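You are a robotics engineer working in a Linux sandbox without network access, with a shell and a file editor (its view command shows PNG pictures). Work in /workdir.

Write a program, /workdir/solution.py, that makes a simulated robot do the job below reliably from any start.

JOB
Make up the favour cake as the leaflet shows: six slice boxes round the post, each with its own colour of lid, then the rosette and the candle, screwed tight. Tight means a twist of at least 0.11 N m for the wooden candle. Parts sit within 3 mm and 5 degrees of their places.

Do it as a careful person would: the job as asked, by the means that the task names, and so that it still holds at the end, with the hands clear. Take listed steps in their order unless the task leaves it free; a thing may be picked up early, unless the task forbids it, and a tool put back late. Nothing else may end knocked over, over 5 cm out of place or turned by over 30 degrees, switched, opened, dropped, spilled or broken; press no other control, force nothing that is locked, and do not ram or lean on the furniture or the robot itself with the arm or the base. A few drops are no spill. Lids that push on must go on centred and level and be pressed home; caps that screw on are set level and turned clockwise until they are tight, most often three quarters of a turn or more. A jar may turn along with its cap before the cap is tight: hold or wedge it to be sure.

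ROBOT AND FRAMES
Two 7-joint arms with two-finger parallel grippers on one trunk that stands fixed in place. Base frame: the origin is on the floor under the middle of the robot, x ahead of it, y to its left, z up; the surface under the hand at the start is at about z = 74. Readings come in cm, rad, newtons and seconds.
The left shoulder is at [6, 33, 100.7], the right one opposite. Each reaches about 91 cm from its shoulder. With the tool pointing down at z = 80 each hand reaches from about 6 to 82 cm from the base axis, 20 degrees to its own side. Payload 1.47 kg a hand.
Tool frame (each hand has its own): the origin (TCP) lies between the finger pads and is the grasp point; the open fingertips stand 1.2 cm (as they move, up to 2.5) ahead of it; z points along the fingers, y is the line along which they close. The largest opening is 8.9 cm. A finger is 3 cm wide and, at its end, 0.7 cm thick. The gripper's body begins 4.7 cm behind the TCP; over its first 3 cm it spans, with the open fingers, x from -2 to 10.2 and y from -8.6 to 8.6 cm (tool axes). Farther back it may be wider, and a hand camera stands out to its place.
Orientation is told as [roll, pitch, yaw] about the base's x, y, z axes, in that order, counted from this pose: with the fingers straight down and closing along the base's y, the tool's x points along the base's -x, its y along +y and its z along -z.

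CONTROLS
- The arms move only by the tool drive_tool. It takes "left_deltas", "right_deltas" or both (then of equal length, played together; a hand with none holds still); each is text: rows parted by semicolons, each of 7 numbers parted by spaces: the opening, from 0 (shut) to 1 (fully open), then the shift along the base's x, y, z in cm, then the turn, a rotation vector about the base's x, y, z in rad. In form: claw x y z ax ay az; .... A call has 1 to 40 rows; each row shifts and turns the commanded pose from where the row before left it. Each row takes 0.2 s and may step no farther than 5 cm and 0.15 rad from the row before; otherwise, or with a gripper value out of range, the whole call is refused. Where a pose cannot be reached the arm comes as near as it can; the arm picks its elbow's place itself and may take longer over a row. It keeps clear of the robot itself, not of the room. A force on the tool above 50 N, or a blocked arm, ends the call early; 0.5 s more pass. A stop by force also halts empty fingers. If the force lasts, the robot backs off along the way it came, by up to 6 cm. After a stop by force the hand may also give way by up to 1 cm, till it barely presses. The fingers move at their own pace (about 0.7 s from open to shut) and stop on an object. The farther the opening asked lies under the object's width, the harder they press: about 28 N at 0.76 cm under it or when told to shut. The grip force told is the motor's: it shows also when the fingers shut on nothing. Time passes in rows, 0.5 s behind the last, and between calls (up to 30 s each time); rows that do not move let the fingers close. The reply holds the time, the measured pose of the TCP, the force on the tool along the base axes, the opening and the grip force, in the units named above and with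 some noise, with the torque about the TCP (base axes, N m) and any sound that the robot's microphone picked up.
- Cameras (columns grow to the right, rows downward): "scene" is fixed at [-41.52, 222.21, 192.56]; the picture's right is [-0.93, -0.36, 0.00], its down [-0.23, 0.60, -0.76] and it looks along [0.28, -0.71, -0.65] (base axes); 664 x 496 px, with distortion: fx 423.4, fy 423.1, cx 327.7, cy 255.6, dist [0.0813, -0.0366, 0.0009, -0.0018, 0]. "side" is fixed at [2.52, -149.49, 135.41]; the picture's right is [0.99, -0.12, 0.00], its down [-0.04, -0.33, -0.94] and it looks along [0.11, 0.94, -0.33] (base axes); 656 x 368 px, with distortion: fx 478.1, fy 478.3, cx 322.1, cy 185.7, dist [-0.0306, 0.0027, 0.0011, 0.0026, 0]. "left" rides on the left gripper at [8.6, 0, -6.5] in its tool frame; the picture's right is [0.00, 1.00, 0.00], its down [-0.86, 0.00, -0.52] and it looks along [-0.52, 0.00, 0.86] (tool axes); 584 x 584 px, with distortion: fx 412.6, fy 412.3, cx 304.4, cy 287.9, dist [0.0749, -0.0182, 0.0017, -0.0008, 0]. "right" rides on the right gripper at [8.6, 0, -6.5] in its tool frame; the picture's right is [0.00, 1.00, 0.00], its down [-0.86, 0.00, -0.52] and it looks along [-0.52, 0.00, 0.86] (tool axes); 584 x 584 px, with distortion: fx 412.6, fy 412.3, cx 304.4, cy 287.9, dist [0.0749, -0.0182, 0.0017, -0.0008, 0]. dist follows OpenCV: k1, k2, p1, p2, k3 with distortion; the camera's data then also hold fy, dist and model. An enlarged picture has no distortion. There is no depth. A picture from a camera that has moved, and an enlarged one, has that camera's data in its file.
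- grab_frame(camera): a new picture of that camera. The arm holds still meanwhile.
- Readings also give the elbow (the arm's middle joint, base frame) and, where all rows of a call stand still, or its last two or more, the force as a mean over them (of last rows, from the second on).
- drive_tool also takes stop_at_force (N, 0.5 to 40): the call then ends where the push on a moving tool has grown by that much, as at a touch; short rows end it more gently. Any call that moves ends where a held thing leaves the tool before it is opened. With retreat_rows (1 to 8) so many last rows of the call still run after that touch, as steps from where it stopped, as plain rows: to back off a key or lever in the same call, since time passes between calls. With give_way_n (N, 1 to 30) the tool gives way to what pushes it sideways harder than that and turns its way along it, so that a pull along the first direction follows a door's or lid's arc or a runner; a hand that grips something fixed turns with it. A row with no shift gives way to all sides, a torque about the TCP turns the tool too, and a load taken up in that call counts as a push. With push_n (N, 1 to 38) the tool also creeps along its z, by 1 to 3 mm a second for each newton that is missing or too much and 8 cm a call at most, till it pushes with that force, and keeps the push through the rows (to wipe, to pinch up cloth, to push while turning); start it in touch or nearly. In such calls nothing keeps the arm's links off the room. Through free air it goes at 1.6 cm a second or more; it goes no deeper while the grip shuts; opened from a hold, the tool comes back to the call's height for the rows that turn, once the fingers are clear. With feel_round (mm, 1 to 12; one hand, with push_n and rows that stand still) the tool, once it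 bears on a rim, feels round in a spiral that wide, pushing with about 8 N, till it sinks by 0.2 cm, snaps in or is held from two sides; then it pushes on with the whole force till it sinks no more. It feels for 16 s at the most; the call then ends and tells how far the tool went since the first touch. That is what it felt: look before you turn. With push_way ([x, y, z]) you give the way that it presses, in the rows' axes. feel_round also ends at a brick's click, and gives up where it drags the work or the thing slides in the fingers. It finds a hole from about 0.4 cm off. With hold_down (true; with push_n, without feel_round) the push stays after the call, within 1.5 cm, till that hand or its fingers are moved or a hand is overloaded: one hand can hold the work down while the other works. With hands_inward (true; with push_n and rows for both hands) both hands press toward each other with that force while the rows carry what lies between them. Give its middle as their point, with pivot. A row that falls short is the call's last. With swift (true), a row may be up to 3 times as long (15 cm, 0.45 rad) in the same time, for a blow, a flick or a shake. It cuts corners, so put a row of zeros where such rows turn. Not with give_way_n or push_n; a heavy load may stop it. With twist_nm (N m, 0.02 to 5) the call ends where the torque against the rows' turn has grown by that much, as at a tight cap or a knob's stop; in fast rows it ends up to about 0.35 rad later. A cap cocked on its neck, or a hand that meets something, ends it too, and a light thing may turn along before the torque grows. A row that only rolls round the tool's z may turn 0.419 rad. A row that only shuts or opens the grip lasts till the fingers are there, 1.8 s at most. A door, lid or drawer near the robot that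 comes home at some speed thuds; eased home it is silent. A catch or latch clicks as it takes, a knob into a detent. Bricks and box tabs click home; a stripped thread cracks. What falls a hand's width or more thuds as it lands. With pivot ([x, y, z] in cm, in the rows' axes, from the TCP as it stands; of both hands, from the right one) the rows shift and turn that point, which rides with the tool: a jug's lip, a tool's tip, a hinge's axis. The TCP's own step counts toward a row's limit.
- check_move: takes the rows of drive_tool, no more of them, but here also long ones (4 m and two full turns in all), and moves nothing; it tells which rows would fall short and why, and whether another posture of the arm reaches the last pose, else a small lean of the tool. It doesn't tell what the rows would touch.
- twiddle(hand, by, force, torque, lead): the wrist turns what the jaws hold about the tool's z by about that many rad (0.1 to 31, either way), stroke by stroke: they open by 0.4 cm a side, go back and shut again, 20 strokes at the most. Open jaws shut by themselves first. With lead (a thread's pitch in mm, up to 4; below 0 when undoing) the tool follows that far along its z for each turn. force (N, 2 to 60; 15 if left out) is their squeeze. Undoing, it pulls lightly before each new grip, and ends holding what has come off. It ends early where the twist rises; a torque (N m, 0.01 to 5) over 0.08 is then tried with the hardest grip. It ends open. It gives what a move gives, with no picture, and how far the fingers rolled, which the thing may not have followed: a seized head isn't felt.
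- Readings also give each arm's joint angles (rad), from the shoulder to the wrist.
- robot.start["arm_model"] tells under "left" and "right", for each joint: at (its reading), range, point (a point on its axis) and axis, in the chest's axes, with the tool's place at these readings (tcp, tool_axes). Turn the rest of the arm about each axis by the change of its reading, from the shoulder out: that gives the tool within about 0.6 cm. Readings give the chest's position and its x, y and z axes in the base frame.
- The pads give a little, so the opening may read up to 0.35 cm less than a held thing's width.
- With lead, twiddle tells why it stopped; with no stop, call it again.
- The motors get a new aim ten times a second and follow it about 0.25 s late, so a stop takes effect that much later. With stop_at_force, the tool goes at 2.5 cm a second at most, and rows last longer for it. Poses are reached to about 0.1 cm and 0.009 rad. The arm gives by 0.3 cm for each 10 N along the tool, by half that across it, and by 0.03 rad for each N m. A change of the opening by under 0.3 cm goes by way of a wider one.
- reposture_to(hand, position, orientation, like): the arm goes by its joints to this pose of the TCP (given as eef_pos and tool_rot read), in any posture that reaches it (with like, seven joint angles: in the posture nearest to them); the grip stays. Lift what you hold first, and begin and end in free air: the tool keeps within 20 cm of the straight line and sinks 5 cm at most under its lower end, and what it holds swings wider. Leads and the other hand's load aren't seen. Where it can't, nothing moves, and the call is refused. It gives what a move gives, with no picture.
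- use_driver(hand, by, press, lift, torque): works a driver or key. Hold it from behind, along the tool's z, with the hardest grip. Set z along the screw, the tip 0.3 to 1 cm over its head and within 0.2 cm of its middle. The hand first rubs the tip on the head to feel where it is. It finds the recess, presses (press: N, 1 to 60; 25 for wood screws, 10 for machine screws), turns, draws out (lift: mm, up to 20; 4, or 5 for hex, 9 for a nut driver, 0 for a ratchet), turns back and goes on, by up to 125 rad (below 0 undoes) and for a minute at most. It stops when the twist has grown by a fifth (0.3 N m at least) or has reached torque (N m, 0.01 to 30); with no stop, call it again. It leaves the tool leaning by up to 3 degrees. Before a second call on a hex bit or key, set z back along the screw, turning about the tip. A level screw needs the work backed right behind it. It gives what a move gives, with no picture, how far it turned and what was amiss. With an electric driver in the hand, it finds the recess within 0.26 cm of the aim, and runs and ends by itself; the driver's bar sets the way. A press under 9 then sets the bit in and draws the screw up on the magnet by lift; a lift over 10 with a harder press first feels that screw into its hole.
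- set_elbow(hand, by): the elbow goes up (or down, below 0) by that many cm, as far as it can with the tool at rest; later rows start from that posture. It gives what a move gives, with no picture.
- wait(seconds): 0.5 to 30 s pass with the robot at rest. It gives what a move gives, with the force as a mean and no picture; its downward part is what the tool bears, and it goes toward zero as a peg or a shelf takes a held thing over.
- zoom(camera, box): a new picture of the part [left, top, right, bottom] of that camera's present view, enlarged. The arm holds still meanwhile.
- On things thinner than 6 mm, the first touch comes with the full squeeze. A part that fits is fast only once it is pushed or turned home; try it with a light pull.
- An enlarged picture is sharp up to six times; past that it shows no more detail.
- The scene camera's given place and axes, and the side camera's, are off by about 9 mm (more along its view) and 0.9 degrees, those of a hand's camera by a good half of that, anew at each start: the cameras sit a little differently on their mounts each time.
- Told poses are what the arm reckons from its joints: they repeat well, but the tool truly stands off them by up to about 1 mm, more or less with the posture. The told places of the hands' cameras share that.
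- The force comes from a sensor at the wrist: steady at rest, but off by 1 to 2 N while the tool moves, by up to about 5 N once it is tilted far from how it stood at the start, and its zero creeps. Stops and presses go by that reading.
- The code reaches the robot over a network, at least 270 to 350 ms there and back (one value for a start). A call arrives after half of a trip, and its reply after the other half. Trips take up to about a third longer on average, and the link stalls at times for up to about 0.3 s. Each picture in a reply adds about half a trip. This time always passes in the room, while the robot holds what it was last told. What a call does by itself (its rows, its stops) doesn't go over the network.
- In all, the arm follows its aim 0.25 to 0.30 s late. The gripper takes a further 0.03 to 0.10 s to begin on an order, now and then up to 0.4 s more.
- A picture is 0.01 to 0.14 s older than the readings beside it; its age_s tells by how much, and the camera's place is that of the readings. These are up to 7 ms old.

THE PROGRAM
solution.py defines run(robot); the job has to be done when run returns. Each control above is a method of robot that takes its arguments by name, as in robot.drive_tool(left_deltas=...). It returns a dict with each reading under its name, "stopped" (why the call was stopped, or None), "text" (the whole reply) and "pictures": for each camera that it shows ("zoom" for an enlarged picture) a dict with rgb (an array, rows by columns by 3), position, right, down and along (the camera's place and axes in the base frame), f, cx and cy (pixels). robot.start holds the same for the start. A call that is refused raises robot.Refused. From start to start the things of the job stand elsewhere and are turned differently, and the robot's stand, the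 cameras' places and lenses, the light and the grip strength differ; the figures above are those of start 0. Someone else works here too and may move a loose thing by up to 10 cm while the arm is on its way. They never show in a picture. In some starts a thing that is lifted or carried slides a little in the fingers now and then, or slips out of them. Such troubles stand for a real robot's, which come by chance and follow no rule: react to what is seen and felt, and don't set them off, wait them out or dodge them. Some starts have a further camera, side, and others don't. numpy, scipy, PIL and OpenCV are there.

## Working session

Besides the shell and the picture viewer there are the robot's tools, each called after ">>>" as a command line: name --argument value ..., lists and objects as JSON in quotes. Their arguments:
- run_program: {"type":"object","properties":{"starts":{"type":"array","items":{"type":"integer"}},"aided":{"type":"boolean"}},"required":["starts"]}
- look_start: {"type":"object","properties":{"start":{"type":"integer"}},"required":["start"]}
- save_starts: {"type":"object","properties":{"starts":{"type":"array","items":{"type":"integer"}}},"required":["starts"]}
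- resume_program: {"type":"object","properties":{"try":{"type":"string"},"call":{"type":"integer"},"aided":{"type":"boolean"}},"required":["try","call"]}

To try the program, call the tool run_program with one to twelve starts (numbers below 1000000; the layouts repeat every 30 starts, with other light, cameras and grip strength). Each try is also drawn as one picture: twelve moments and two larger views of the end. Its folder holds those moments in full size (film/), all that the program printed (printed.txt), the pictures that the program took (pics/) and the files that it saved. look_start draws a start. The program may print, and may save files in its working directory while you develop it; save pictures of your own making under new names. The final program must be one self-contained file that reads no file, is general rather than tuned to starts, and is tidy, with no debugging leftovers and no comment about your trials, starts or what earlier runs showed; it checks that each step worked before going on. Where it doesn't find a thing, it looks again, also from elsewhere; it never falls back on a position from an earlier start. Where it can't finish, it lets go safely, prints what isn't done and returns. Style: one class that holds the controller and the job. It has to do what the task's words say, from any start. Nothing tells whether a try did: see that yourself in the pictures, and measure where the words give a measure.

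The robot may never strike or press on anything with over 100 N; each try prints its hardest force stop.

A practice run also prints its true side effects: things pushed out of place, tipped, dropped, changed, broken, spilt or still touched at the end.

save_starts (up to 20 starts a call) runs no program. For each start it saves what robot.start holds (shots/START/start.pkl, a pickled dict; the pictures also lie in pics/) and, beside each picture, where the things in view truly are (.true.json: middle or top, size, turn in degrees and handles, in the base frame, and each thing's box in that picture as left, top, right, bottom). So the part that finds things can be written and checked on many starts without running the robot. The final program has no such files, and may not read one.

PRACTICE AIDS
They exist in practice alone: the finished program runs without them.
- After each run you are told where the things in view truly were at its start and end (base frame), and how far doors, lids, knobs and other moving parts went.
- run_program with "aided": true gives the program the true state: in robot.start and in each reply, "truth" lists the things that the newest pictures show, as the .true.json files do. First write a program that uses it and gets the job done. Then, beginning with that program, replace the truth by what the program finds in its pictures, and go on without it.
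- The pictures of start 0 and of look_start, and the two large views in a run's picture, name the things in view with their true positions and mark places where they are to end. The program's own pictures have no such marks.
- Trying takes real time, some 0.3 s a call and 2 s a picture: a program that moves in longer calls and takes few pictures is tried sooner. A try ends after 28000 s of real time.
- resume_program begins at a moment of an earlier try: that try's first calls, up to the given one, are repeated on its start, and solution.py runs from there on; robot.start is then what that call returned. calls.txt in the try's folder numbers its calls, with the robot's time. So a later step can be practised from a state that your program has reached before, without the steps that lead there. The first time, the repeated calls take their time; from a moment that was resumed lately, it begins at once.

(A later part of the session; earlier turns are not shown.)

```bash
cd /workdir; cat > tools_layout.py <<'E'
import json,pickle,glob,numpy as np
for s in range(30):
    d=pickle.load(open(f'shots/{s}/start.pkl','rb'))
    T={}
    t=json.load(open(f'shots/{s}/pics/000_scene.true.json'))['things']
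    print(s,'L',d['left_eef_pos'],d['left_tool_rot'],'R',d['right_eef_pos'],d['right_tool_rot'],'chest',d['chest position'],list(d['pictures']), d['pictures']['left']['rgb'].shape, d['pictures']['left']['f'])
    for x in t:
        if s<3 or x['name'] in('cake board','gold rosette','wooden candle') or x is t[1] or x is t[2]:
            print('    ',x['name'],x['centre'],x['size'],x['yaw'],x['tilt'],x['foot_top_z'], {k:v for k,v in x.items() if k not in('name','centre','size','yaw','tilt','foot_top_z','box')})
    c=np.array([x['centre'] for x in t]); print('     n',len(t),'range',c.min(0),c.max(0))
E
python3 tools_layout.py
```

```text
0 L [44.95, 11.09, 104.8] [0.0, 0.0, 0.0] R [38.1, -26.2, 110.71] [-0.002, -0.002, 0.002] chest [-0.0, -0.02, 100.71] ['scene', 'right', 'left', 'side'] (584, 584, 3) 412.6
     cake board [45.7, -13.1, 78.0] [17.9, 20.7, 8.1] -35.0 0 [74.0, 82.1] {}
     pink slice box [64.9, -38.5, 76.2] [6.8, 9.1, 4.4] -86.0 0 [74.0, 78.4] {}
     pink slice lid [62.1, 9.8, 75.6] [6.8, 9.1, 3.2] -160.0 0 [74.0, 77.2] {}
     cream slice box [54.2, -47.9, 76.2] [6.8, 9.1, 4.4] 0.0 0 [74.0, 78.4] {}
     cream slice lid [54.7, 27.1, 75.6] [6.8, 9.1, 3.2] 141.0 0 [74.0, 77.2] {}
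     brown slice box [67.2, 23.7, 76.2] [6.8, 9.1, 4.4] -167.0 0 [74.0, 78.4] {}
     brown slice lid [72.4, 37.7, 75.6] [6.8, 9.1, 3.2] 122.0 0 [74.0, 77.2] {}
     pink slice box [41.5, -35.9, 76.2] [6.8, 9.1, 4.4] -19.0 0 [74.0, 78.4] {}
     pink slice lid [78.7, -36.0, 75.6] [6.8, 9.1, 3.2] -161.0 0 [74.0, 77.2] {}
     cream slice box [69.8, -17.3, 76.2] [6.8, 9.1, 4.4] -174.0 0 [74.0, 78.4] {}
     cream slice lid [64.6, -49.3, 75.6] [6.8, 9.1, 3.2] 2.0 0 [74.0, 77.2] {}
     brown slice box [56.2, 44.0, 76.2] [6.8, 9.1, 4.4] -37.0 0 [74.0, 78.4] {}
     brown slice lid [42.9, 8.5, 75.6] [6.8, 9.1, 3.2] -86.0 0 [74.0, 77.2] {}
     gold rosette [73.1, 1.8, 74.7] [5.3, 5.3, 1.4] -102.0 0 [74.0, 75.4] {}
     wooden candle [57.1, -36.2, 77.3] [2.0, 2.0, 6.6] -76.0 0 [74.0, 80.6] {}
     n 15 range [ 41.5 -49.3  74.7] [78.7 44.  78. ]
1 L [40.87, 21.67, 106.13] [0.0, 0.0, 0.002] R [37.69, -10.54, 107.04] [0.0, 0.0, 0.002] chest [0.02, -0.01, 100.69] ['scene', 'right', 'left', 'side'] (584, 584, 3) 412.6
     cake board [47.2, 3.2, 78.0] [17.9, 20.7, 8.1] 1.0 0 [74.0, 82.1] {}
     pink slice box [66.2, -14.1, 76.2] [6.8, 9.1, 4.4] -178.0 0 [74.0, 78.4] {}
     pink slice lid [60.6, 25.7, 75.6] [6.8, 9.1, 3.2] -7.0 0 [74.0, 77.2] {}
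     cream slice box [39.4, -32.8, 76.2] [6.8, 9.1, 4.4] -33.0 0 [74.0, 78.4] {}
     cream slice lid [39.9, 37.9, 75.6] [6.8, 9.1, 3.2] 70.0 0 [74.0, 77.2] {}
     brown slice box [66.0, 50.0, 76.2] [6.8, 9.1, 4.4] 157.0 0 [74.0, 78.4] {}
     brown slice lid [45.5, 52.1, 75.6] [6.8, 9.1, 3.2] 137.0 0 [74.0, 77.2] {}
     pink slice box [79.8, -25.2, 76.2] [6.8, 9.1, 4.4] 150.0 0 [74.0, 78.4] {}
     pink slice lid [57.9, -34.0, 75.6] [6.8, 9.1, 3.2] -14.0 0 [74.0, 77.2] {}
     cream slice box [28.6, -8.1, 76.2] [6.8, 9.1, 4.4] -43.0 0 [74.0, 78.4] {}
     cream slice lid [54.5, -18.5, 75.6] [6.8, 9.1, 3.2] 144.0 0 [74.0, 77.2] {}
     brown slice box [71.3, 38.4, 76.2] [6.8, 9.1, 4.4] 87.0 0 [74.0, 78.4] {}
     brown slice lid [39.5, 24.7, 75.6] [6.8, 9.1, 3.2] 37.0 0 [74.0, 77.2] {}
     gold rosette [66.8, 13.4, 74.7] [5.3, 5.3, 1.4] 20.0 0 [74.0, 75.4] {}
     wooden candle [65.9, 0.3, 77.3] [2.0, 2.0, 6.6] 180.0 0 [74.0, 80.6] {}
     n 15 range [ 28.6 -34.   74.7] [79.8 52.1 78. ]
2 L [45.8, 6.68, 101.5] [0.0, 0.0, 0.0] R [38.39, -25.76, 109.98] [-0.001, 0.0, 0.003] chest [-0.0, -0.0, 100.73] ['scene', 'right', 'left', 'side'] (584, 584, 3) 412.6
     cake board [63.0, -6.5, 78.0] [17.9, 20.7, 8.1] -90.0 0 [74.0, 82.1] {}
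     pink slice box [71.9, -26.8, 76.2] [6.8, 9.1, 4.4] -166.0 0 [74.0, 78.4] {}
     pink slice lid [63.5, 11.8, 75.6] [6.8, 9.1, 3.2] 4.0 0 [74.0, 77.2] {}
     cream slice box [76.2, -44.4, 76.2] [6.8, 9.1, 4.4] -84.0 0 [74.0, 78.4] {}
     cream slice lid [47.0, 23.6, 75.6] [6.8, 9.1, 3.2] -166.0 0 [74.0, 77.2] {}
     brown slice box [81.8, 25.5, 76.2] [6.8, 9.1, 4.4] 27.0 0 [74.0, 78.4] {}
     brown slice lid [61.8, 34.7, 75.6] [6.8, 9.1, 3.2] -167.0 0 [74.0, 77.2] {}
     pink slice box [50.5, -22.4, 76.2] [6.8, 9.1, 4.4] -71.0 0 [74.0, 78.4] {}
     pink slice lid [43.3, -35.2, 75.6] [6.8, 9.1, 3.2] -24.0 0 [74.0, 77.2] {}
     cream slice box [84.2, -34.5, 76.2] [6.8, 9.1, 4.4] -105.0 0 [74.0, 78.4] {}
     cream slice lid [59.0, -34.3, 75.6] [6.8, 9.1, 3.2] 179.0 0 [74.0, 77.2] {}
     brown slice box [44.6, 38.0, 76.2] [6.8, 9.1, 4.4] 55.0 0 [74.0, 78.4] {}
     brown slice lid [38.5, -1.3, 75.6] [6.8, 9.1, 3.2] -151.0 0 [74.0, 77.2] {}
     gold rosette [76.0, 8.5, 74.7] [5.3, 5.3, 1.4] -6.0 0 [74.0, 75.4] {}
     wooden candle [64.8, -49.4, 77.3] [2.0, 2.0, 6.6] -2.0 0 [74.0, 80.6] {}
     n 15 range [ 38.5 -49.4  74.7] [84.2 38.  78. ]
3 L [43.47, 15.88, 105.54] [0.0, 0.0, 0.0] R [42.98, -17.19, 103.1] [0.0, 0.0, 0.0] chest [0.0, 0.0, 100.7] ['scene', 'right', 'left', 'side'] (584, 584, 3) 412.6
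     cake board [39.4, 1.2, 78.0] [17.9, 20.7, 8.1] -64.0 0 [74.0, 82.1] {}
     pink slice box [63.6, -25.2, 76.2] [6.8, 9.1, 4.4] -99.0 0 [74.0, 78.4] {}
     pink slice lid [64.4, 12.0, 75.6] [6.8, 9.1, 3.2] -20.0 0 [74.0, 77.2] {}
     gold rosette [72.0, -0.3, 74.7] [5.3, 5.3, 1.4] 94.0 0 [74.0, 75.4] {}
     wooden candle [61.8, -1.7, 77.3] [2.0, 2.0, 6.6] -79.0 0 [74.0, 80.6] {}
     n 15 range [ 39.2 -42.4  74.7] [76.1 50.7 78. ]
4 L [43.43, 27.82, 103.51] [-0.002, 0.002, 0.002] R [46.27, -65.32, 101.51] [0.0, 0.0, 0.0] chest [0.0, -0.01, 100.7] ['scene', 'right', 'left', 'side'] (584, 584, 3) 412.6
     cake board [67.6, 7.7, 78.0] [17.9, 20.7, 8.1] -87.0 0 [74.0, 82.1] {}
     pink slice box [75.6, -28.3, 76.2] [6.8, 9.1, 4.4] -174.0 0 [74.0, 78.4] {}
     pink slice lid [70.8, 26.6, 75.6] [6.8, 9.1, 3.2] -12.0 0 [74.0, 77.2] {}
     gold rosette [83.3, 8.2, 74.7] [5.3, 5.3, 1.4] 89.0 0 [74.0, 75.4] {}
     wooden candle [81.1, -16.2, 77.3] [2.0, 2.0, 6.6] -12.0 0 [74.0, 80.6] {}
     n 16 range [ 44.1 -73.5  74.7] [86.1 52.8 78. ]
5 L [38.4, 7.54, 109.35] [0.0, 0.0, 0.0] R [38.69, -25.36, 110.34] [0.003, 0.0, 0.0] chest [0.0, -0.01, 100.71] ['scene', 'right', 'left', 'side'] (584, 584, 3) 412.6
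     cake board [61.4, -9.9, 78.0] [17.9, 20.7, 8.1] -94.0 0 [74.0, 82.1] {}
     pink slice box [67.2, -29.2, 76.2] [6.8, 9.1, 4.4] -154.0 0 [74.0, 78.4] {}
     pink slice lid [67.4, 23.9, 75.6] [6.8, 9.1, 3.2] -2.0 0 [74.0, 77.2] {}
     gold rosette [45.2, 9.1, 74.7] [5.3, 5.3, 1.4] -66.0 0 [74.0, 75.4] {}
     wooden candle [68.3, -57.2, 77.3] [2.0, 2.0, 6.6] -6.0 0 [74.0, 80.6] {}
     n 15 range [ 36.6 -57.6  74.7] [78.6 39.  78. ]
6 L [46.04, 5.1, 100.29] [0.0, -0.002, 0.002] R [40.26, -22.99, 104.95] [-0.002, 0.0, 0.0] chest [-0.0, -0.01, 100.68] ['scene', 'right', 'left', 'side'] (584, 584, 3) 412.6
     cake board [59.9, -11.0, 78.0] [17.9, 20.7, 8.1] -86.0 0 [74.0, 82.1] {}
     pink slice box [65.7, -40.3, 76.2] [6.8, 9.1, 4.4] -168.0 0 [74.0, 78.4] {}
     pink slice lid [63.4, 5.9, 75.6] [6.8, 9.1, 3.2] 55.0 0 [74.0, 77.2] {}
     gold rosette [68.3, 21.0, 74.7] [5.3, 5.3, 1.4] 72.0 0 [74.0, 75.4] {}
     wooden candle [70.6, -31.6, 77.3] [2.0, 2.0, 6.6] 48.0 0 [74.0, 80.6] {}
     n 15 range [ 30.2 -54.8  74.7] [82.5 34.  78. ]
7 L [44.44, 12.84, 105.71] [0.0, 0.0, 0.003] R [42.17, -19.08, 103.04] [0.0, 0.0, 0.0] chest [-0.01, 0.0, 100.71] ['scene', 'right', 'left', 'side'] (584, 584, 3) 412.6
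     cake board [66.5, -6.6, 78.0] [17.9, 20.7, 8.1] 180.0 0 [74.0, 82.1] {}
     pink slice box [81.0, -28.2, 76.2] [6.8, 9.1, 4.4] 12.0 0 [74.0, 78.4] {}
     pink slice lid [46.5, -0.1, 75.6] [6.8, 9.1, 3.2] -96.0 0 [74.0, 77.2] {}
     gold rosette [71.2, 29.6, 74.7] [5.3, 5.3, 1.4] -69.0 0 [74.0, 75.4] {}
     wooden candle [74.6, -52.0, 77.3] [2.0, 2.0, 6.6] -105.0 0 [74.0, 80.6] {}
     n 15 range [ 39.4 -52.   74.7] [83.  45.5 78. ]
8 L [37.83, 10.04, 108.85] [0.0, -0.002, 0.002] R [46.48, -31.64, 99.71] [0.0, 0.0, 0.002] chest [0.01, -0.01, 100.69] ['scene', 'right', 'left', 'side'] (584, 584, 3) 412.6
     cake board [54.9, -5.7, 78.0] [17.9, 20.7, 8.1] -92.0 0 [74.0, 82.1] {}
     pink slice box [67.8, -34.0, 76.2] [6.8, 9.1, 4.4] -80.0 0 [74.0, 78.4] {}
     pink slice lid [37.0, 10.4, 75.6] [6.8, 9.1, 3.2] -159.0 0 [74.0, 77.2] {}
     gold rosette [73.2, 4.2, 74.7] [5.3, 5.3, 1.4] -93.0 0 [74.0, 75.4] {}
     wooden candle [77.9, -31.9, 77.3] [2.0, 2.0, 6.6] -29.0 0 [74.0, 80.6] {}
     n 15 range [ 37.  -52.   74.7] [77.9 43.2 78. ]
9 L [42.39, 18.56, 108.08] [0.0, -0.002, 0.0] R [45.22, -9.96, 105.12] [0.0, 0.0, 0.0] chest [0.02, 0.0, 100.7] ['scene', 'right', 'left', 'side'] (584, 584, 3) 412.6
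     cake board [49.9, -1.1, 78.0] [17.9, 20.7, 8.1] -73.0 0 [74.0, 82.1] {}
     pink slice box [65.8, -26.1, 76.2] [6.8, 9.1, 4.4] -145.0 0 [74.0, 78.4] {}
     pink slice lid [80.8, 30.1, 75.6] [6.8, 9.1, 3.2] 90.0 0 [74.0, 77.2] {}
     gold rosette [64.1, 15.6, 74.7] [5.3, 5.3, 1.4] -158.0 0 [74.0, 75.4] {}
     wooden candle [67.1, 8.6, 77.3] [2.0, 2.0, 6.6] 138.0 0 [74.0, 80.6] {}
     n 15 range [ 36.9 -39.4  74.7] [80.8 51.6 78. ]
10 L [47.25, 23.8, 101.56] [0.0, 0.0, 0.0] R [44.29, -13.37, 105.41] [0.0, 0.0, 0.0] chest [0.01, -0.0, 100.69] ['scene', 'right', 'left', 'side'] (584, 584, 3) 412.6
     cake board [54.3, -6.1, 78.0] [17.9, 20.7, 8.1] -88.0 0 [74.0, 82.1] {}
     pink slice box [66.1, -36.2, 76.2] [6.8, 9.1, 4.4] 112.0 0 [74.0, 78.4] {}
     pink slice lid [56.7, 38.7, 75.6] [6.8, 9.1, 3.2] -160.0 0 [74.0, 77.2] {}
     gold rosette [72.1, -23.3, 74.7] [5.3, 5.3, 1.4] -151.0 0 [74.0, 75.4] {}
     wooden candle [53.6, -34.1, 77.3] [2.0, 2.0, 6.6] 76.0 0 [74.0, 80.6] {}
     n 15 range [ 36.  -50.   74.7] [78.9 42.  78. ]
11 L [31.39, 63.98, 110.57] [0.0, 0.0, 0.0] R [45.01, -10.76, 105.26] [0.0, 0.002, -0.002] chest [-0.01, -0.01, 100.74] ['scene', 'right', 'left', 'side'] (584, 584, 3) 412.6
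     cake board [58.0, 3.5, 78.0] [17.9, 20.7, 8.1] -90.0 0 [74.0, 82.1] {}
     pink slice box [68.6, -28.3, 76.2] [6.8, 9.1, 4.4] -163.0 0 [74.0, 78.4] {}
     pink slice lid [60.0, 22.4, 75.6] [6.8, 9.1, 3.2] 105.0 0 [74.0, 77.2] {}
     gold rosette [70.8, 18.4, 74.7] [5.3, 5.3, 1.4] 59.0 0 [74.0, 75.4] {}
     wooden candle [49.3, -34.9, 77.3] [2.0, 2.0, 6.6] -124.0 0 [74.0, 80.6] {}
     n 15 range [ 29.9 -47.7  74.7] [80.4 49.7 78. ]
12 L [44.31, 13.39, 105.38] [0.0, 0.0, 0.002] R [40.36, -22.63, 108.29] [0.0, 0.0, 0.002] chest [-0.01, -0.02, 100.69] ['scene', 'right', 'left', 'side'] (584, 584, 3) 412.6
     cake board [46.6, 0.3, 78.0] [17.9, 20.7, 8.1] -93.0 0 [74.0, 82.1] {}
     pink slice box [65.5, -28.7, 76.2] [6.8, 9.1, 4.4] -177.0 0 [74.0, 78.4] {}
     pink slice lid [60.2, 37.0, 75.6] [6.8, 9.1, 3.2] 85.0 0 [74.0, 77.2] {}
     gold rosette [66.6, 0.3, 74.7] [5.3, 5.3, 1.4] 80.0 0 [74.0, 75.4] {}
     wooden candle [60.2, 5.1, 77.3] [2.0, 2.0, 6.6] -168.0 0 [74.0, 80.6] {}
     n 15 range [ 40.2 -52.3  74.7] [81.3 39.9 78. ]
13 L [42.53, 18.05, 104.55] [-0.004, 0.002, 0.002] R [36.76, -13.5, 109.54] [0.0, 0.0, 0.0] chest [-0.0, -0.01, 100.71] ['scene', 'right', 'left', 'side'] (584, 584, 3) 412.6
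     cake board [62.0, -1.7, 78.0] [17.9, 20.7, 8.1] -91.0 0 [74.0, 82.1] {}
     pink slice box [63.0, -33.2, 76.2] [6.8, 9.1, 4.4] 159.0 0 [74.0, 78.4] {}
     pink slice lid [66.0, 21.8, 75.6] [6.8, 9.1, 3.2] 12.0 0 [74.0, 77.2] {}
     gold rosette [77.9, 14.3, 74.7] [5.3, 5.3, 1.4] -121.0 0 [74.0, 75.4] {}
     wooden candle [77.8, -7.8, 77.3] [2.0, 2.0, 6.6] -136.0 0 [74.0, 80.6] {}
     n 15 range [ 40.8 -47.8  74.7] [80.8 47.1 78. ]
14 L [37.47, 11.31, 106.99] [0.0, 0.002, 0.0] R [37.74, -26.7, 110.28] [0.0, 0.0, 0.003] chest [-0.01, -0.02, 100.69] ['scene', 'right', 'left', 'side'] (584, 584, 3) 412.6
     cake board [56.8, -6.6, 78.0] [17.9, 20.7, 8.1] -89.0 0 [74.0, 82.1] {}
     pink slice box [79.0, -36.4, 76.2] [6.8, 9.1, 4.4] -13.0 0 [74.0, 78.4] {}
     pink slice lid [64.0, 14.5, 75.6] [6.8, 9.1, 3.2] 7.0 0 [74.0, 77.2] {}
     gold rosette [54.2, 10.0, 74.7] [5.3, 5.3, 1.4] -59.0 0 [74.0, 75.4] {}
     wooden candle [72.2, -14.1, 77.3] [2.0, 2.0, 6.6] -69.0 0 [74.0, 80.6] {}
     n 15 range [ 33.7 -52.4  74.7] [79.  44.1 78. ]
15 L [36.54, 14.07, 110.38] [0.0, 0.0, 0.0] R [37.94, -9.72, 106.28] [0.0, 0.0, 0.0] chest [-0.02, -0.0, 100.72] ['scene', 'right', 'left', 'side'] (584, 584, 3) 412.6
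     cake board [60.8, 2.1, 78.0] [17.9, 20.7, 8.1] -90.0 0 [74.0, 82.1] {}
     pink slice box [72.5, -30.4, 76.2] [6.8, 9.1, 4.4] -85.0 0 [74.0, 78.4] {}
     pink slice lid [73.2, 22.6, 75.6] [6.8, 9.1, 3.2] -3.0 0 [74.0, 77.2] {}
     gold rosette [58.7, 25.1, 74.7] [5.3, 5.3, 1.4] 91.0 0 [74.0, 75.4] {}
     wooden candle [75.6, -9.1, 77.3] [2.0, 2.0, 6.6] 171.0 0 [74.0, 80.6] {}
     n 15 range [ 42.8 -45.3  74.7] [77.4 55.5 78. ]
16 L [43.97, 14.42, 106.37] [0.0, 0.0, 0.002] R [52.93, -29.24, 102.29] [-0.002, -0.002, 0.002] chest [0.02, -0.02, 100.7] ['scene', 'right', 'left', 'side'] (584, 584, 3) 412.6
     cake board [54.6, -7.0, 78.0] [17.9, 20.7, 8.1] -91.0 0 [74.0, 82.1] {}
     pink slice box [64.8, -36.4, 76.2] [6.8, 9.1, 4.4] -78.0 0 [74.0, 78.4] {}
     pink slice lid [49.6, 9.2, 75.6] [6.8, 9.1, 3.2] -56.0 0 [74.0, 77.2] {}
     gold rosette [61.7, 10.2, 74.7] [5.3, 5.3, 1.4] -118.0 0 [74.0, 75.4] {}
     wooden candle [74.3, -41.5, 77.3] [2.0, 2.0, 6.6] -154.0 0 [74.0, 80.6] {}
     n 15 range [ 31.5 -50.8  74.7] [74.3 37.6 78. ]
17 L [45.1, 10.18, 104.74] [0.0, 0.0, -0.002] R [42.46, -18.4, 106.04] [0.0, -0.002, 0.002] chest [-0.0, 0.01, 100.71] ['scene', 'right', 'left', 'side'] (584, 584, 3) 412.6
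     cake board [57.4, -5.7, 78.0] [17.9, 20.7, 8.1] -89.0 0 [74.0, 82.1] {}
     pink slice box [73.2, -34.8, 76.2] [6.8, 9.1, 4.4] -95.0 0 [74.0, 78.4] {}
     pink slice lid [63.8, 10.6, 75.6] [6.8, 9.1, 3.2] 3.0 0 [74.0, 77.2] {}
     gold rosette [72.0, 14.7, 74.7] [5.3, 5.3, 1.4] -91.0 0 [74.0, 75.4] {}
     wooden candle [74.0, -7.2, 77.3] [2.0, 2.0, 6.6] 52.0 0 [74.0, 80.6] {}
     n 15 range [ 34.8 -49.5  74.7] [76.5 43.2 78. ]
18 L [32.13, 63.31, 110.57] [0.0, 0.0, 0.0] R [36.71, -13.73, 107.86] [0.0, 0.0, -0.002] chest [-0.01, -0.01, 100.72] ['scene', 'right', 'left', 'side'] (584, 584, 3) 412.6
     cake board [53.1, 8.5, 78.0] [17.9, 20.7, 8.1] -81.0 0 [74.0, 82.1] {}
     pink slice box [66.4, -23.2, 76.2] [6.8, 9.1, 4.4] 9.0 0 [74.0, 78.4] {}
     pink slice lid [65.6, 26.2, 75.6] [6.8, 9.1, 3.2] -9.0 0 [74.0, 77.2] {}
     gold rosette [74.5, 24.5, 74.7] [5.3, 5.3, 1.4] -90.0 0 [74.0, 75.4] {}
     wooden candle [65.1, -9.3, 77.3] [2.0, 2.0, 6.6] 177.0 0 [74.0, 80.6] {}
     n 15 range [ 37.7 -40.9  74.7] [84.2 54.3 78. ]
19 L [45.86, 21.83, 107.26] [0.0, 0.0, 0.0] R [43.0, -17.06, 101.09] [0.002, -0.002, 0.004] chest [-0.01, -0.01, 100.69] ['scene', 'right', 'left', 'side'] (584, 584, 3) 412.6
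     cake board [54.3, -4.8, 78.0] [17.9, 20.7, 8.1] 89.0 0 [74.0, 82.1] {}
     pink slice box [67.3, -39.2, 76.2] [6.8, 9.1, 4.4] -121.0 0 [74.0, 78.4] {}
     pink slice lid [68.3, 16.2, 75.6] [6.8, 9.1, 3.2] 3.0 0 [74.0, 77.2] {}
     gold rosette [90.3, 23.8, 74.7] [5.3, 5.3, 1.4] -43.0 0 [74.0, 75.4] {}
     wooden candle [43.5, -38.9, 77.3] [2.0, 2.0, 6.6] 146.0 0 [74.0, 80.6] {}
     n 15 range [ 33.6 -55.1  74.7] [90.3 42.4 78. ]
20 L [35.0, 17.48, 110.56] [0.0, 0.002, -0.002] R [38.24, -8.2, 108.06] [0.0, 0.002, 0.002] chest [-0.0, -0.01, 100.71] ['scene', 'right', 'left', 'side'] (584, 584, 3) 412.6
     cake board [65.9, 4.8, 78.0] [17.9, 20.7, 8.1] -74.0 0 [74.0, 82.1] {}
     pink slice box [89.0, -28.0, 76.2] [6.8, 9.1, 4.4] 173.0 0 [74.0, 78.4] {}
     pink slice lid [87.1, 40.2, 75.6] [6.8, 9.1, 3.2] 168.0 0 [74.0, 77.2] {}
     gold rosette [83.8, 16.4, 74.7] [5.3, 5.3, 1.4] -84.0 0 [74.0, 75.4] {}
     wooden candle [81.9, 6.4, 77.3] [2.0, 2.0, 6.6] 111.0 0 [74.0, 80.6] {}
     n 15 range [ 40.4 -39.1  74.7] [89.  48.1 78. ]
21 L [51.64, 9.7, 102.16] [0.0, 0.0, 0.002] R [41.94, -19.52, 105.38] [0.003, 0.0, 0.0] chest [0.01, 0.0, 100.7] ['scene', 'right', 'left', 'side'] (584, 584, 3) 412.6
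     cake board [62.0, -4.7, 78.0] [17.9, 20.7, 8.1] -94.0 0 [74.0, 82.1] {}
     pink slice box [77.7, -36.1, 76.2] [6.8, 9.1, 4.4] 128.0 0 [74.0, 78.4] {}
     pink slice lid [66.1, 10.7, 75.6] [6.8, 9.1, 3.2] 94.0 0 [74.0, 77.2] {}
     gold rosette [68.6, 33.6, 74.7] [5.3, 5.3, 1.4] 140.0 0 [74.0, 75.4] {}
     wooden candle [63.9, -24.7, 77.3] [2.0, 2.0, 6.6] 33.0 0 [74.0, 80.6] {}
     n 16 range [ 31.5 -55.1  74.7] [87.9 42.3 87.3]
22 L [42.59, 18.13, 108.03] [0.0, 0.0, 0.002] R [57.26, -29.17, 101.08] [0.0, 0.0, 0.0] chest [-0.01, -0.0, 100.71] ['scene', 'right', 'left', 'side'] (584, 584, 3) 412.6
     cake board [62.8, -4.7, 78.0] [17.9, 20.7, 8.1] -90.0 0 [74.0, 82.1] {}
     pink slice box [45.7, -9.6, 76.2] [6.8, 9.1, 4.4] 6.0 0 [74.0, 78.4] {}
     pink slice lid [65.6, 10.9, 75.6] [6.8, 9.1, 3.2] -2.0 0 [74.0, 77.2] {}
     gold rosette [77.0, 9.0, 74.7] [5.3, 5.3, 1.4] 13.0 0 [74.0, 75.4] {}
     wooden candle [68.3, -33.8, 77.3] [2.0, 2.0, 6.6] -4.0 0 [74.0, 80.6] {}
     n 15 range [ 44.6 -58.6  74.7] [82.7 36.4 78. ]
23 L [44.3, 13.34, 100.95] [0.0, 0.0, 0.0] R [39.23, -24.52, 104.63] [0.0, -0.003, 0.004] chest [0.0, 0.0, 100.71] ['scene', 'right', 'left', 'side'] (584, 584, 3) 412.6
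     cake board [60.1, -10.5, 78.0] [17.9, 20.7, 8.1] -86.0 0 [74.0, 82.1] {}
     pink slice box [45.9, -47.2, 76.2] [6.8, 9.1, 4.4] 171.0 0 [74.0, 78.4] {}
     pink slice lid [68.5, 30.8, 75.6] [6.8, 9.1, 3.2] 51.0 0 [74.0, 77.2] {}
     gold rosette [76.2, 10.6, 74.7] [5.3, 5.3, 1.4] -172.0 0 [74.0, 75.4] {}
     wooden candle [80.0, -1.7, 77.3] [2.0, 2.0, 6.6] 138.0 0 [74.0, 80.6] {}
     n 15 range [ 39.6 -61.6  74.7] [85.4 34.4 78. ]
24 L [37.59, 11.05, 109.38] [0.0, 0.0, 0.001] R [43.9, -22.32, 101.26] [0.0, 0.0, 0.002] chest [0.0, 0.0, 100.69] ['scene', 'right', 'left', 'side'] (584, 584, 3) 412.6
     cake board [44.8, -1.7, 78.0] [17.9, 20.7, 8.1] -88.0 0 [74.0, 82.1] {}
     pink slice box [81.6, -35.5, 76.2] [6.8, 9.1, 4.4] 111.0 0 [74.0, 78.4] {}
     pink slice lid [70.0, 5.3, 75.6] [6.8, 9.1, 3.2] -134.0 0 [74.0, 77.2] {}
     gold rosette [69.7, -10.7, 74.7] [5.3, 5.3, 1.4] 82.0 0 [74.0, 75.4] {}
     wooden candle [70.9, -21.1, 77.3] [2.0, 2.0, 6.6] 152.0 0 [74.0, 80.6] {}
     n 15 range [ 41.1 -48.3  74.7] [81.9 41.5 78. ]
25 L [36.79, 13.31, 108.55] [-0.002, 0.0, 0.001] R [42.49, -18.33, 105.42] [0.0, -0.002, 0.0] chest [0.0, 0.0, 100.7] ['scene', 'right', 'left', 'side'] (584, 584, 3) 412.6
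     cake board [62.4, 3.9, 78.0] [17.9, 20.7, 8.1] -93.0 0 [74.0, 82.1] {}
     pink slice box [60.0, -26.0, 76.2] [6.8, 9.1, 4.4] 163.0 0 [74.0, 78.4] {}
     pink slice lid [60.6, 22.5, 75.6] [6.8, 9.1, 3.2] -168.0 0 [74.0, 77.2] {}
     gold rosette [78.2, 4.6, 74.7] [5.3, 5.3, 1.4] 150.0 0 [74.0, 75.4] {}
     wooden candle [74.7, -28.7, 77.3] [2.0, 2.0, 6.6] 160.0 0 [74.0, 80.6] {}
     n 15 range [ 37.3 -45.9  74.7] [78.2 47.2 78. ]
26 L [42.04, 19.35, 101.77] [0.0, 0.0, 0.0] R [43.62, -15.42, 101.93] [0.0, 0.0, 0.002] chest [-0.02, 0.02, 100.71] ['scene', 'right', 'left', 'side'] (584, 584, 3) 412.6
     cake board [49.1, 4.6, 78.0] [17.9, 20.7, 8.1] -84.0 0 [74.0, 82.1] {}
     pink slice box [79.5, -32.6, 76.2] [6.8, 9.1, 4.4] -154.0 0 [74.0, 78.4] {}
     pink slice lid [59.4, 22.3, 75.6] [6.8, 9.1, 3.2] 84.0 0 [74.0, 77.2] {}
     gold rosette [75.0, 0.6, 74.7] [5.3, 5.3, 1.4] -12.0 0 [74.0, 75.4] {}
     wooden candle [67.7, -8.8, 77.3] [2.0, 2.0, 6.6] 73.0 0 [74.0, 80.6] {}
     n 15 range [ 38.9 -49.5  74.7] [82.2 43.  78. ]
27 L [38.6, 6.64, 105.96] [0.0, 0.0, 0.0] R [42.55, -26.05, 110.56] [0.0, 0.0, 0.0] chest [-0.0, 0.01, 100.68] ['scene', 'right', 'left', 'side'] (584, 584, 3) 412.6
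     cake board [60.7, -6.3, 78.0] [17.9, 20.7, 8.1] -92.0 0 [74.0, 82.1] {}
     pink slice box [64.3, -36.8, 76.2] [6.8, 9.1, 4.4] -99.0 0 [74.0, 78.4] {}
     pink slice lid [68.5, 11.6, 75.6] [6.8, 9.1, 3.2] -1.0 0 [74.0, 77.2] {}
     gold rosette [76.8, 7.9, 74.7] [5.3, 5.3, 1.4] -98.0 0 [74.0, 75.4] {}
     wooden candle [71.0, -24.9, 77.3] [2.0, 2.0, 6.6] -89.0 0 [74.0, 80.6] {}
     n 15 range [ 41.2 -55.1  74.7] [77.9 38.7 78. ]
28 L [39.84, 23.55, 109.38] [0.0, 0.0, 0.0] R [37.5, -11.13, 109.46] [0.002, 0.002, 0.0] chest [0.0, -0.01, 100.7] ['scene', 'right', 'left', 'side'] (584, 584, 3) 412.6
     cake board [57.5, 4.4, 78.0] [17.9, 20.7, 8.1] -89.0 0 [74.0, 82.1] {}
     pink slice box [71.8, -29.5, 76.2] [6.8, 9.1, 4.4] -142.0 0 [74.0, 78.4] {}
     pink slice lid [65.2, 22.4, 75.6] [6.8, 9.1, 3.2] -158.0 0 [74.0, 77.2] {}
     gold rosette [74.3, 18.1, 74.7] [5.3, 5.3, 1.4] -93.0 0 [74.0, 75.4] {}
     wooden candle [52.1, -20.7, 77.3] [2.0, 2.0, 6.6] -169.0 0 [74.0, 80.6] {}
     n 15 range [ 40.1 -43.3  74.7] [79.6 49.9 78. ]
29 L [42.96, 17.24, 106.23] [0.0, 0.0, 0.0] R [53.42, -34.86, 100.33] [0.0, 0.0, 0.0] chest [-0.0, 0.01, 100.71] ['scene', 'right', 'left', 'side'] (584, 584, 3) 412.6
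     cake board [60.6, -5.9, 78.0] [17.9, 20.7, 8.1] -92.0 0 [74.0, 82.1] {}
     pink slice box [30.8, -25.8, 76.2] [6.8, 9.1, 4.4] -61.0 0 [74.0, 78.4] {}
     pink slice lid [62.9, 11.2, 75.6] [6.8, 9.1, 3.2] 4.0 0 [74.0, 77.2] {}
     gold rosette [63.1, 20.7, 74.7] [5.3, 5.3, 1.4] -78.0 0 [74.0, 75.4] {}
     wooden candle [71.2, -18.1, 77.3] [2.0, 2.0, 6.6] -60.0 0 [74.0, 80.6] {}
     n 15 range [ 30.8 -55.3  74.7] [75.6 39.4 78. ]
```

```bash
cd /workdir; mkdir -p view; python3 -c "
import cv2,numpy as np
for k in range(3):
    ims=[]
    for s in range(k*10,k*10+10):
        for c in('right','left'):
            im=cv2.imread(f'shots/{s}/pics/000_{c}.png'); im=cv2.resize(im,(400,400),interpolation=cv2.INTER_AREA); cv2.putText(im,f'{s}{c}',(5,20),0,0.6,(0,255,255),2); ims.append(im)
    rows=[np.hstack(ims[i:i+4]) for i in range(0,20,4)]
    cv2.imwrite(f'view/sheet{k}.jpg',np.vstack(rows))
"
```

```text
(no output)
```

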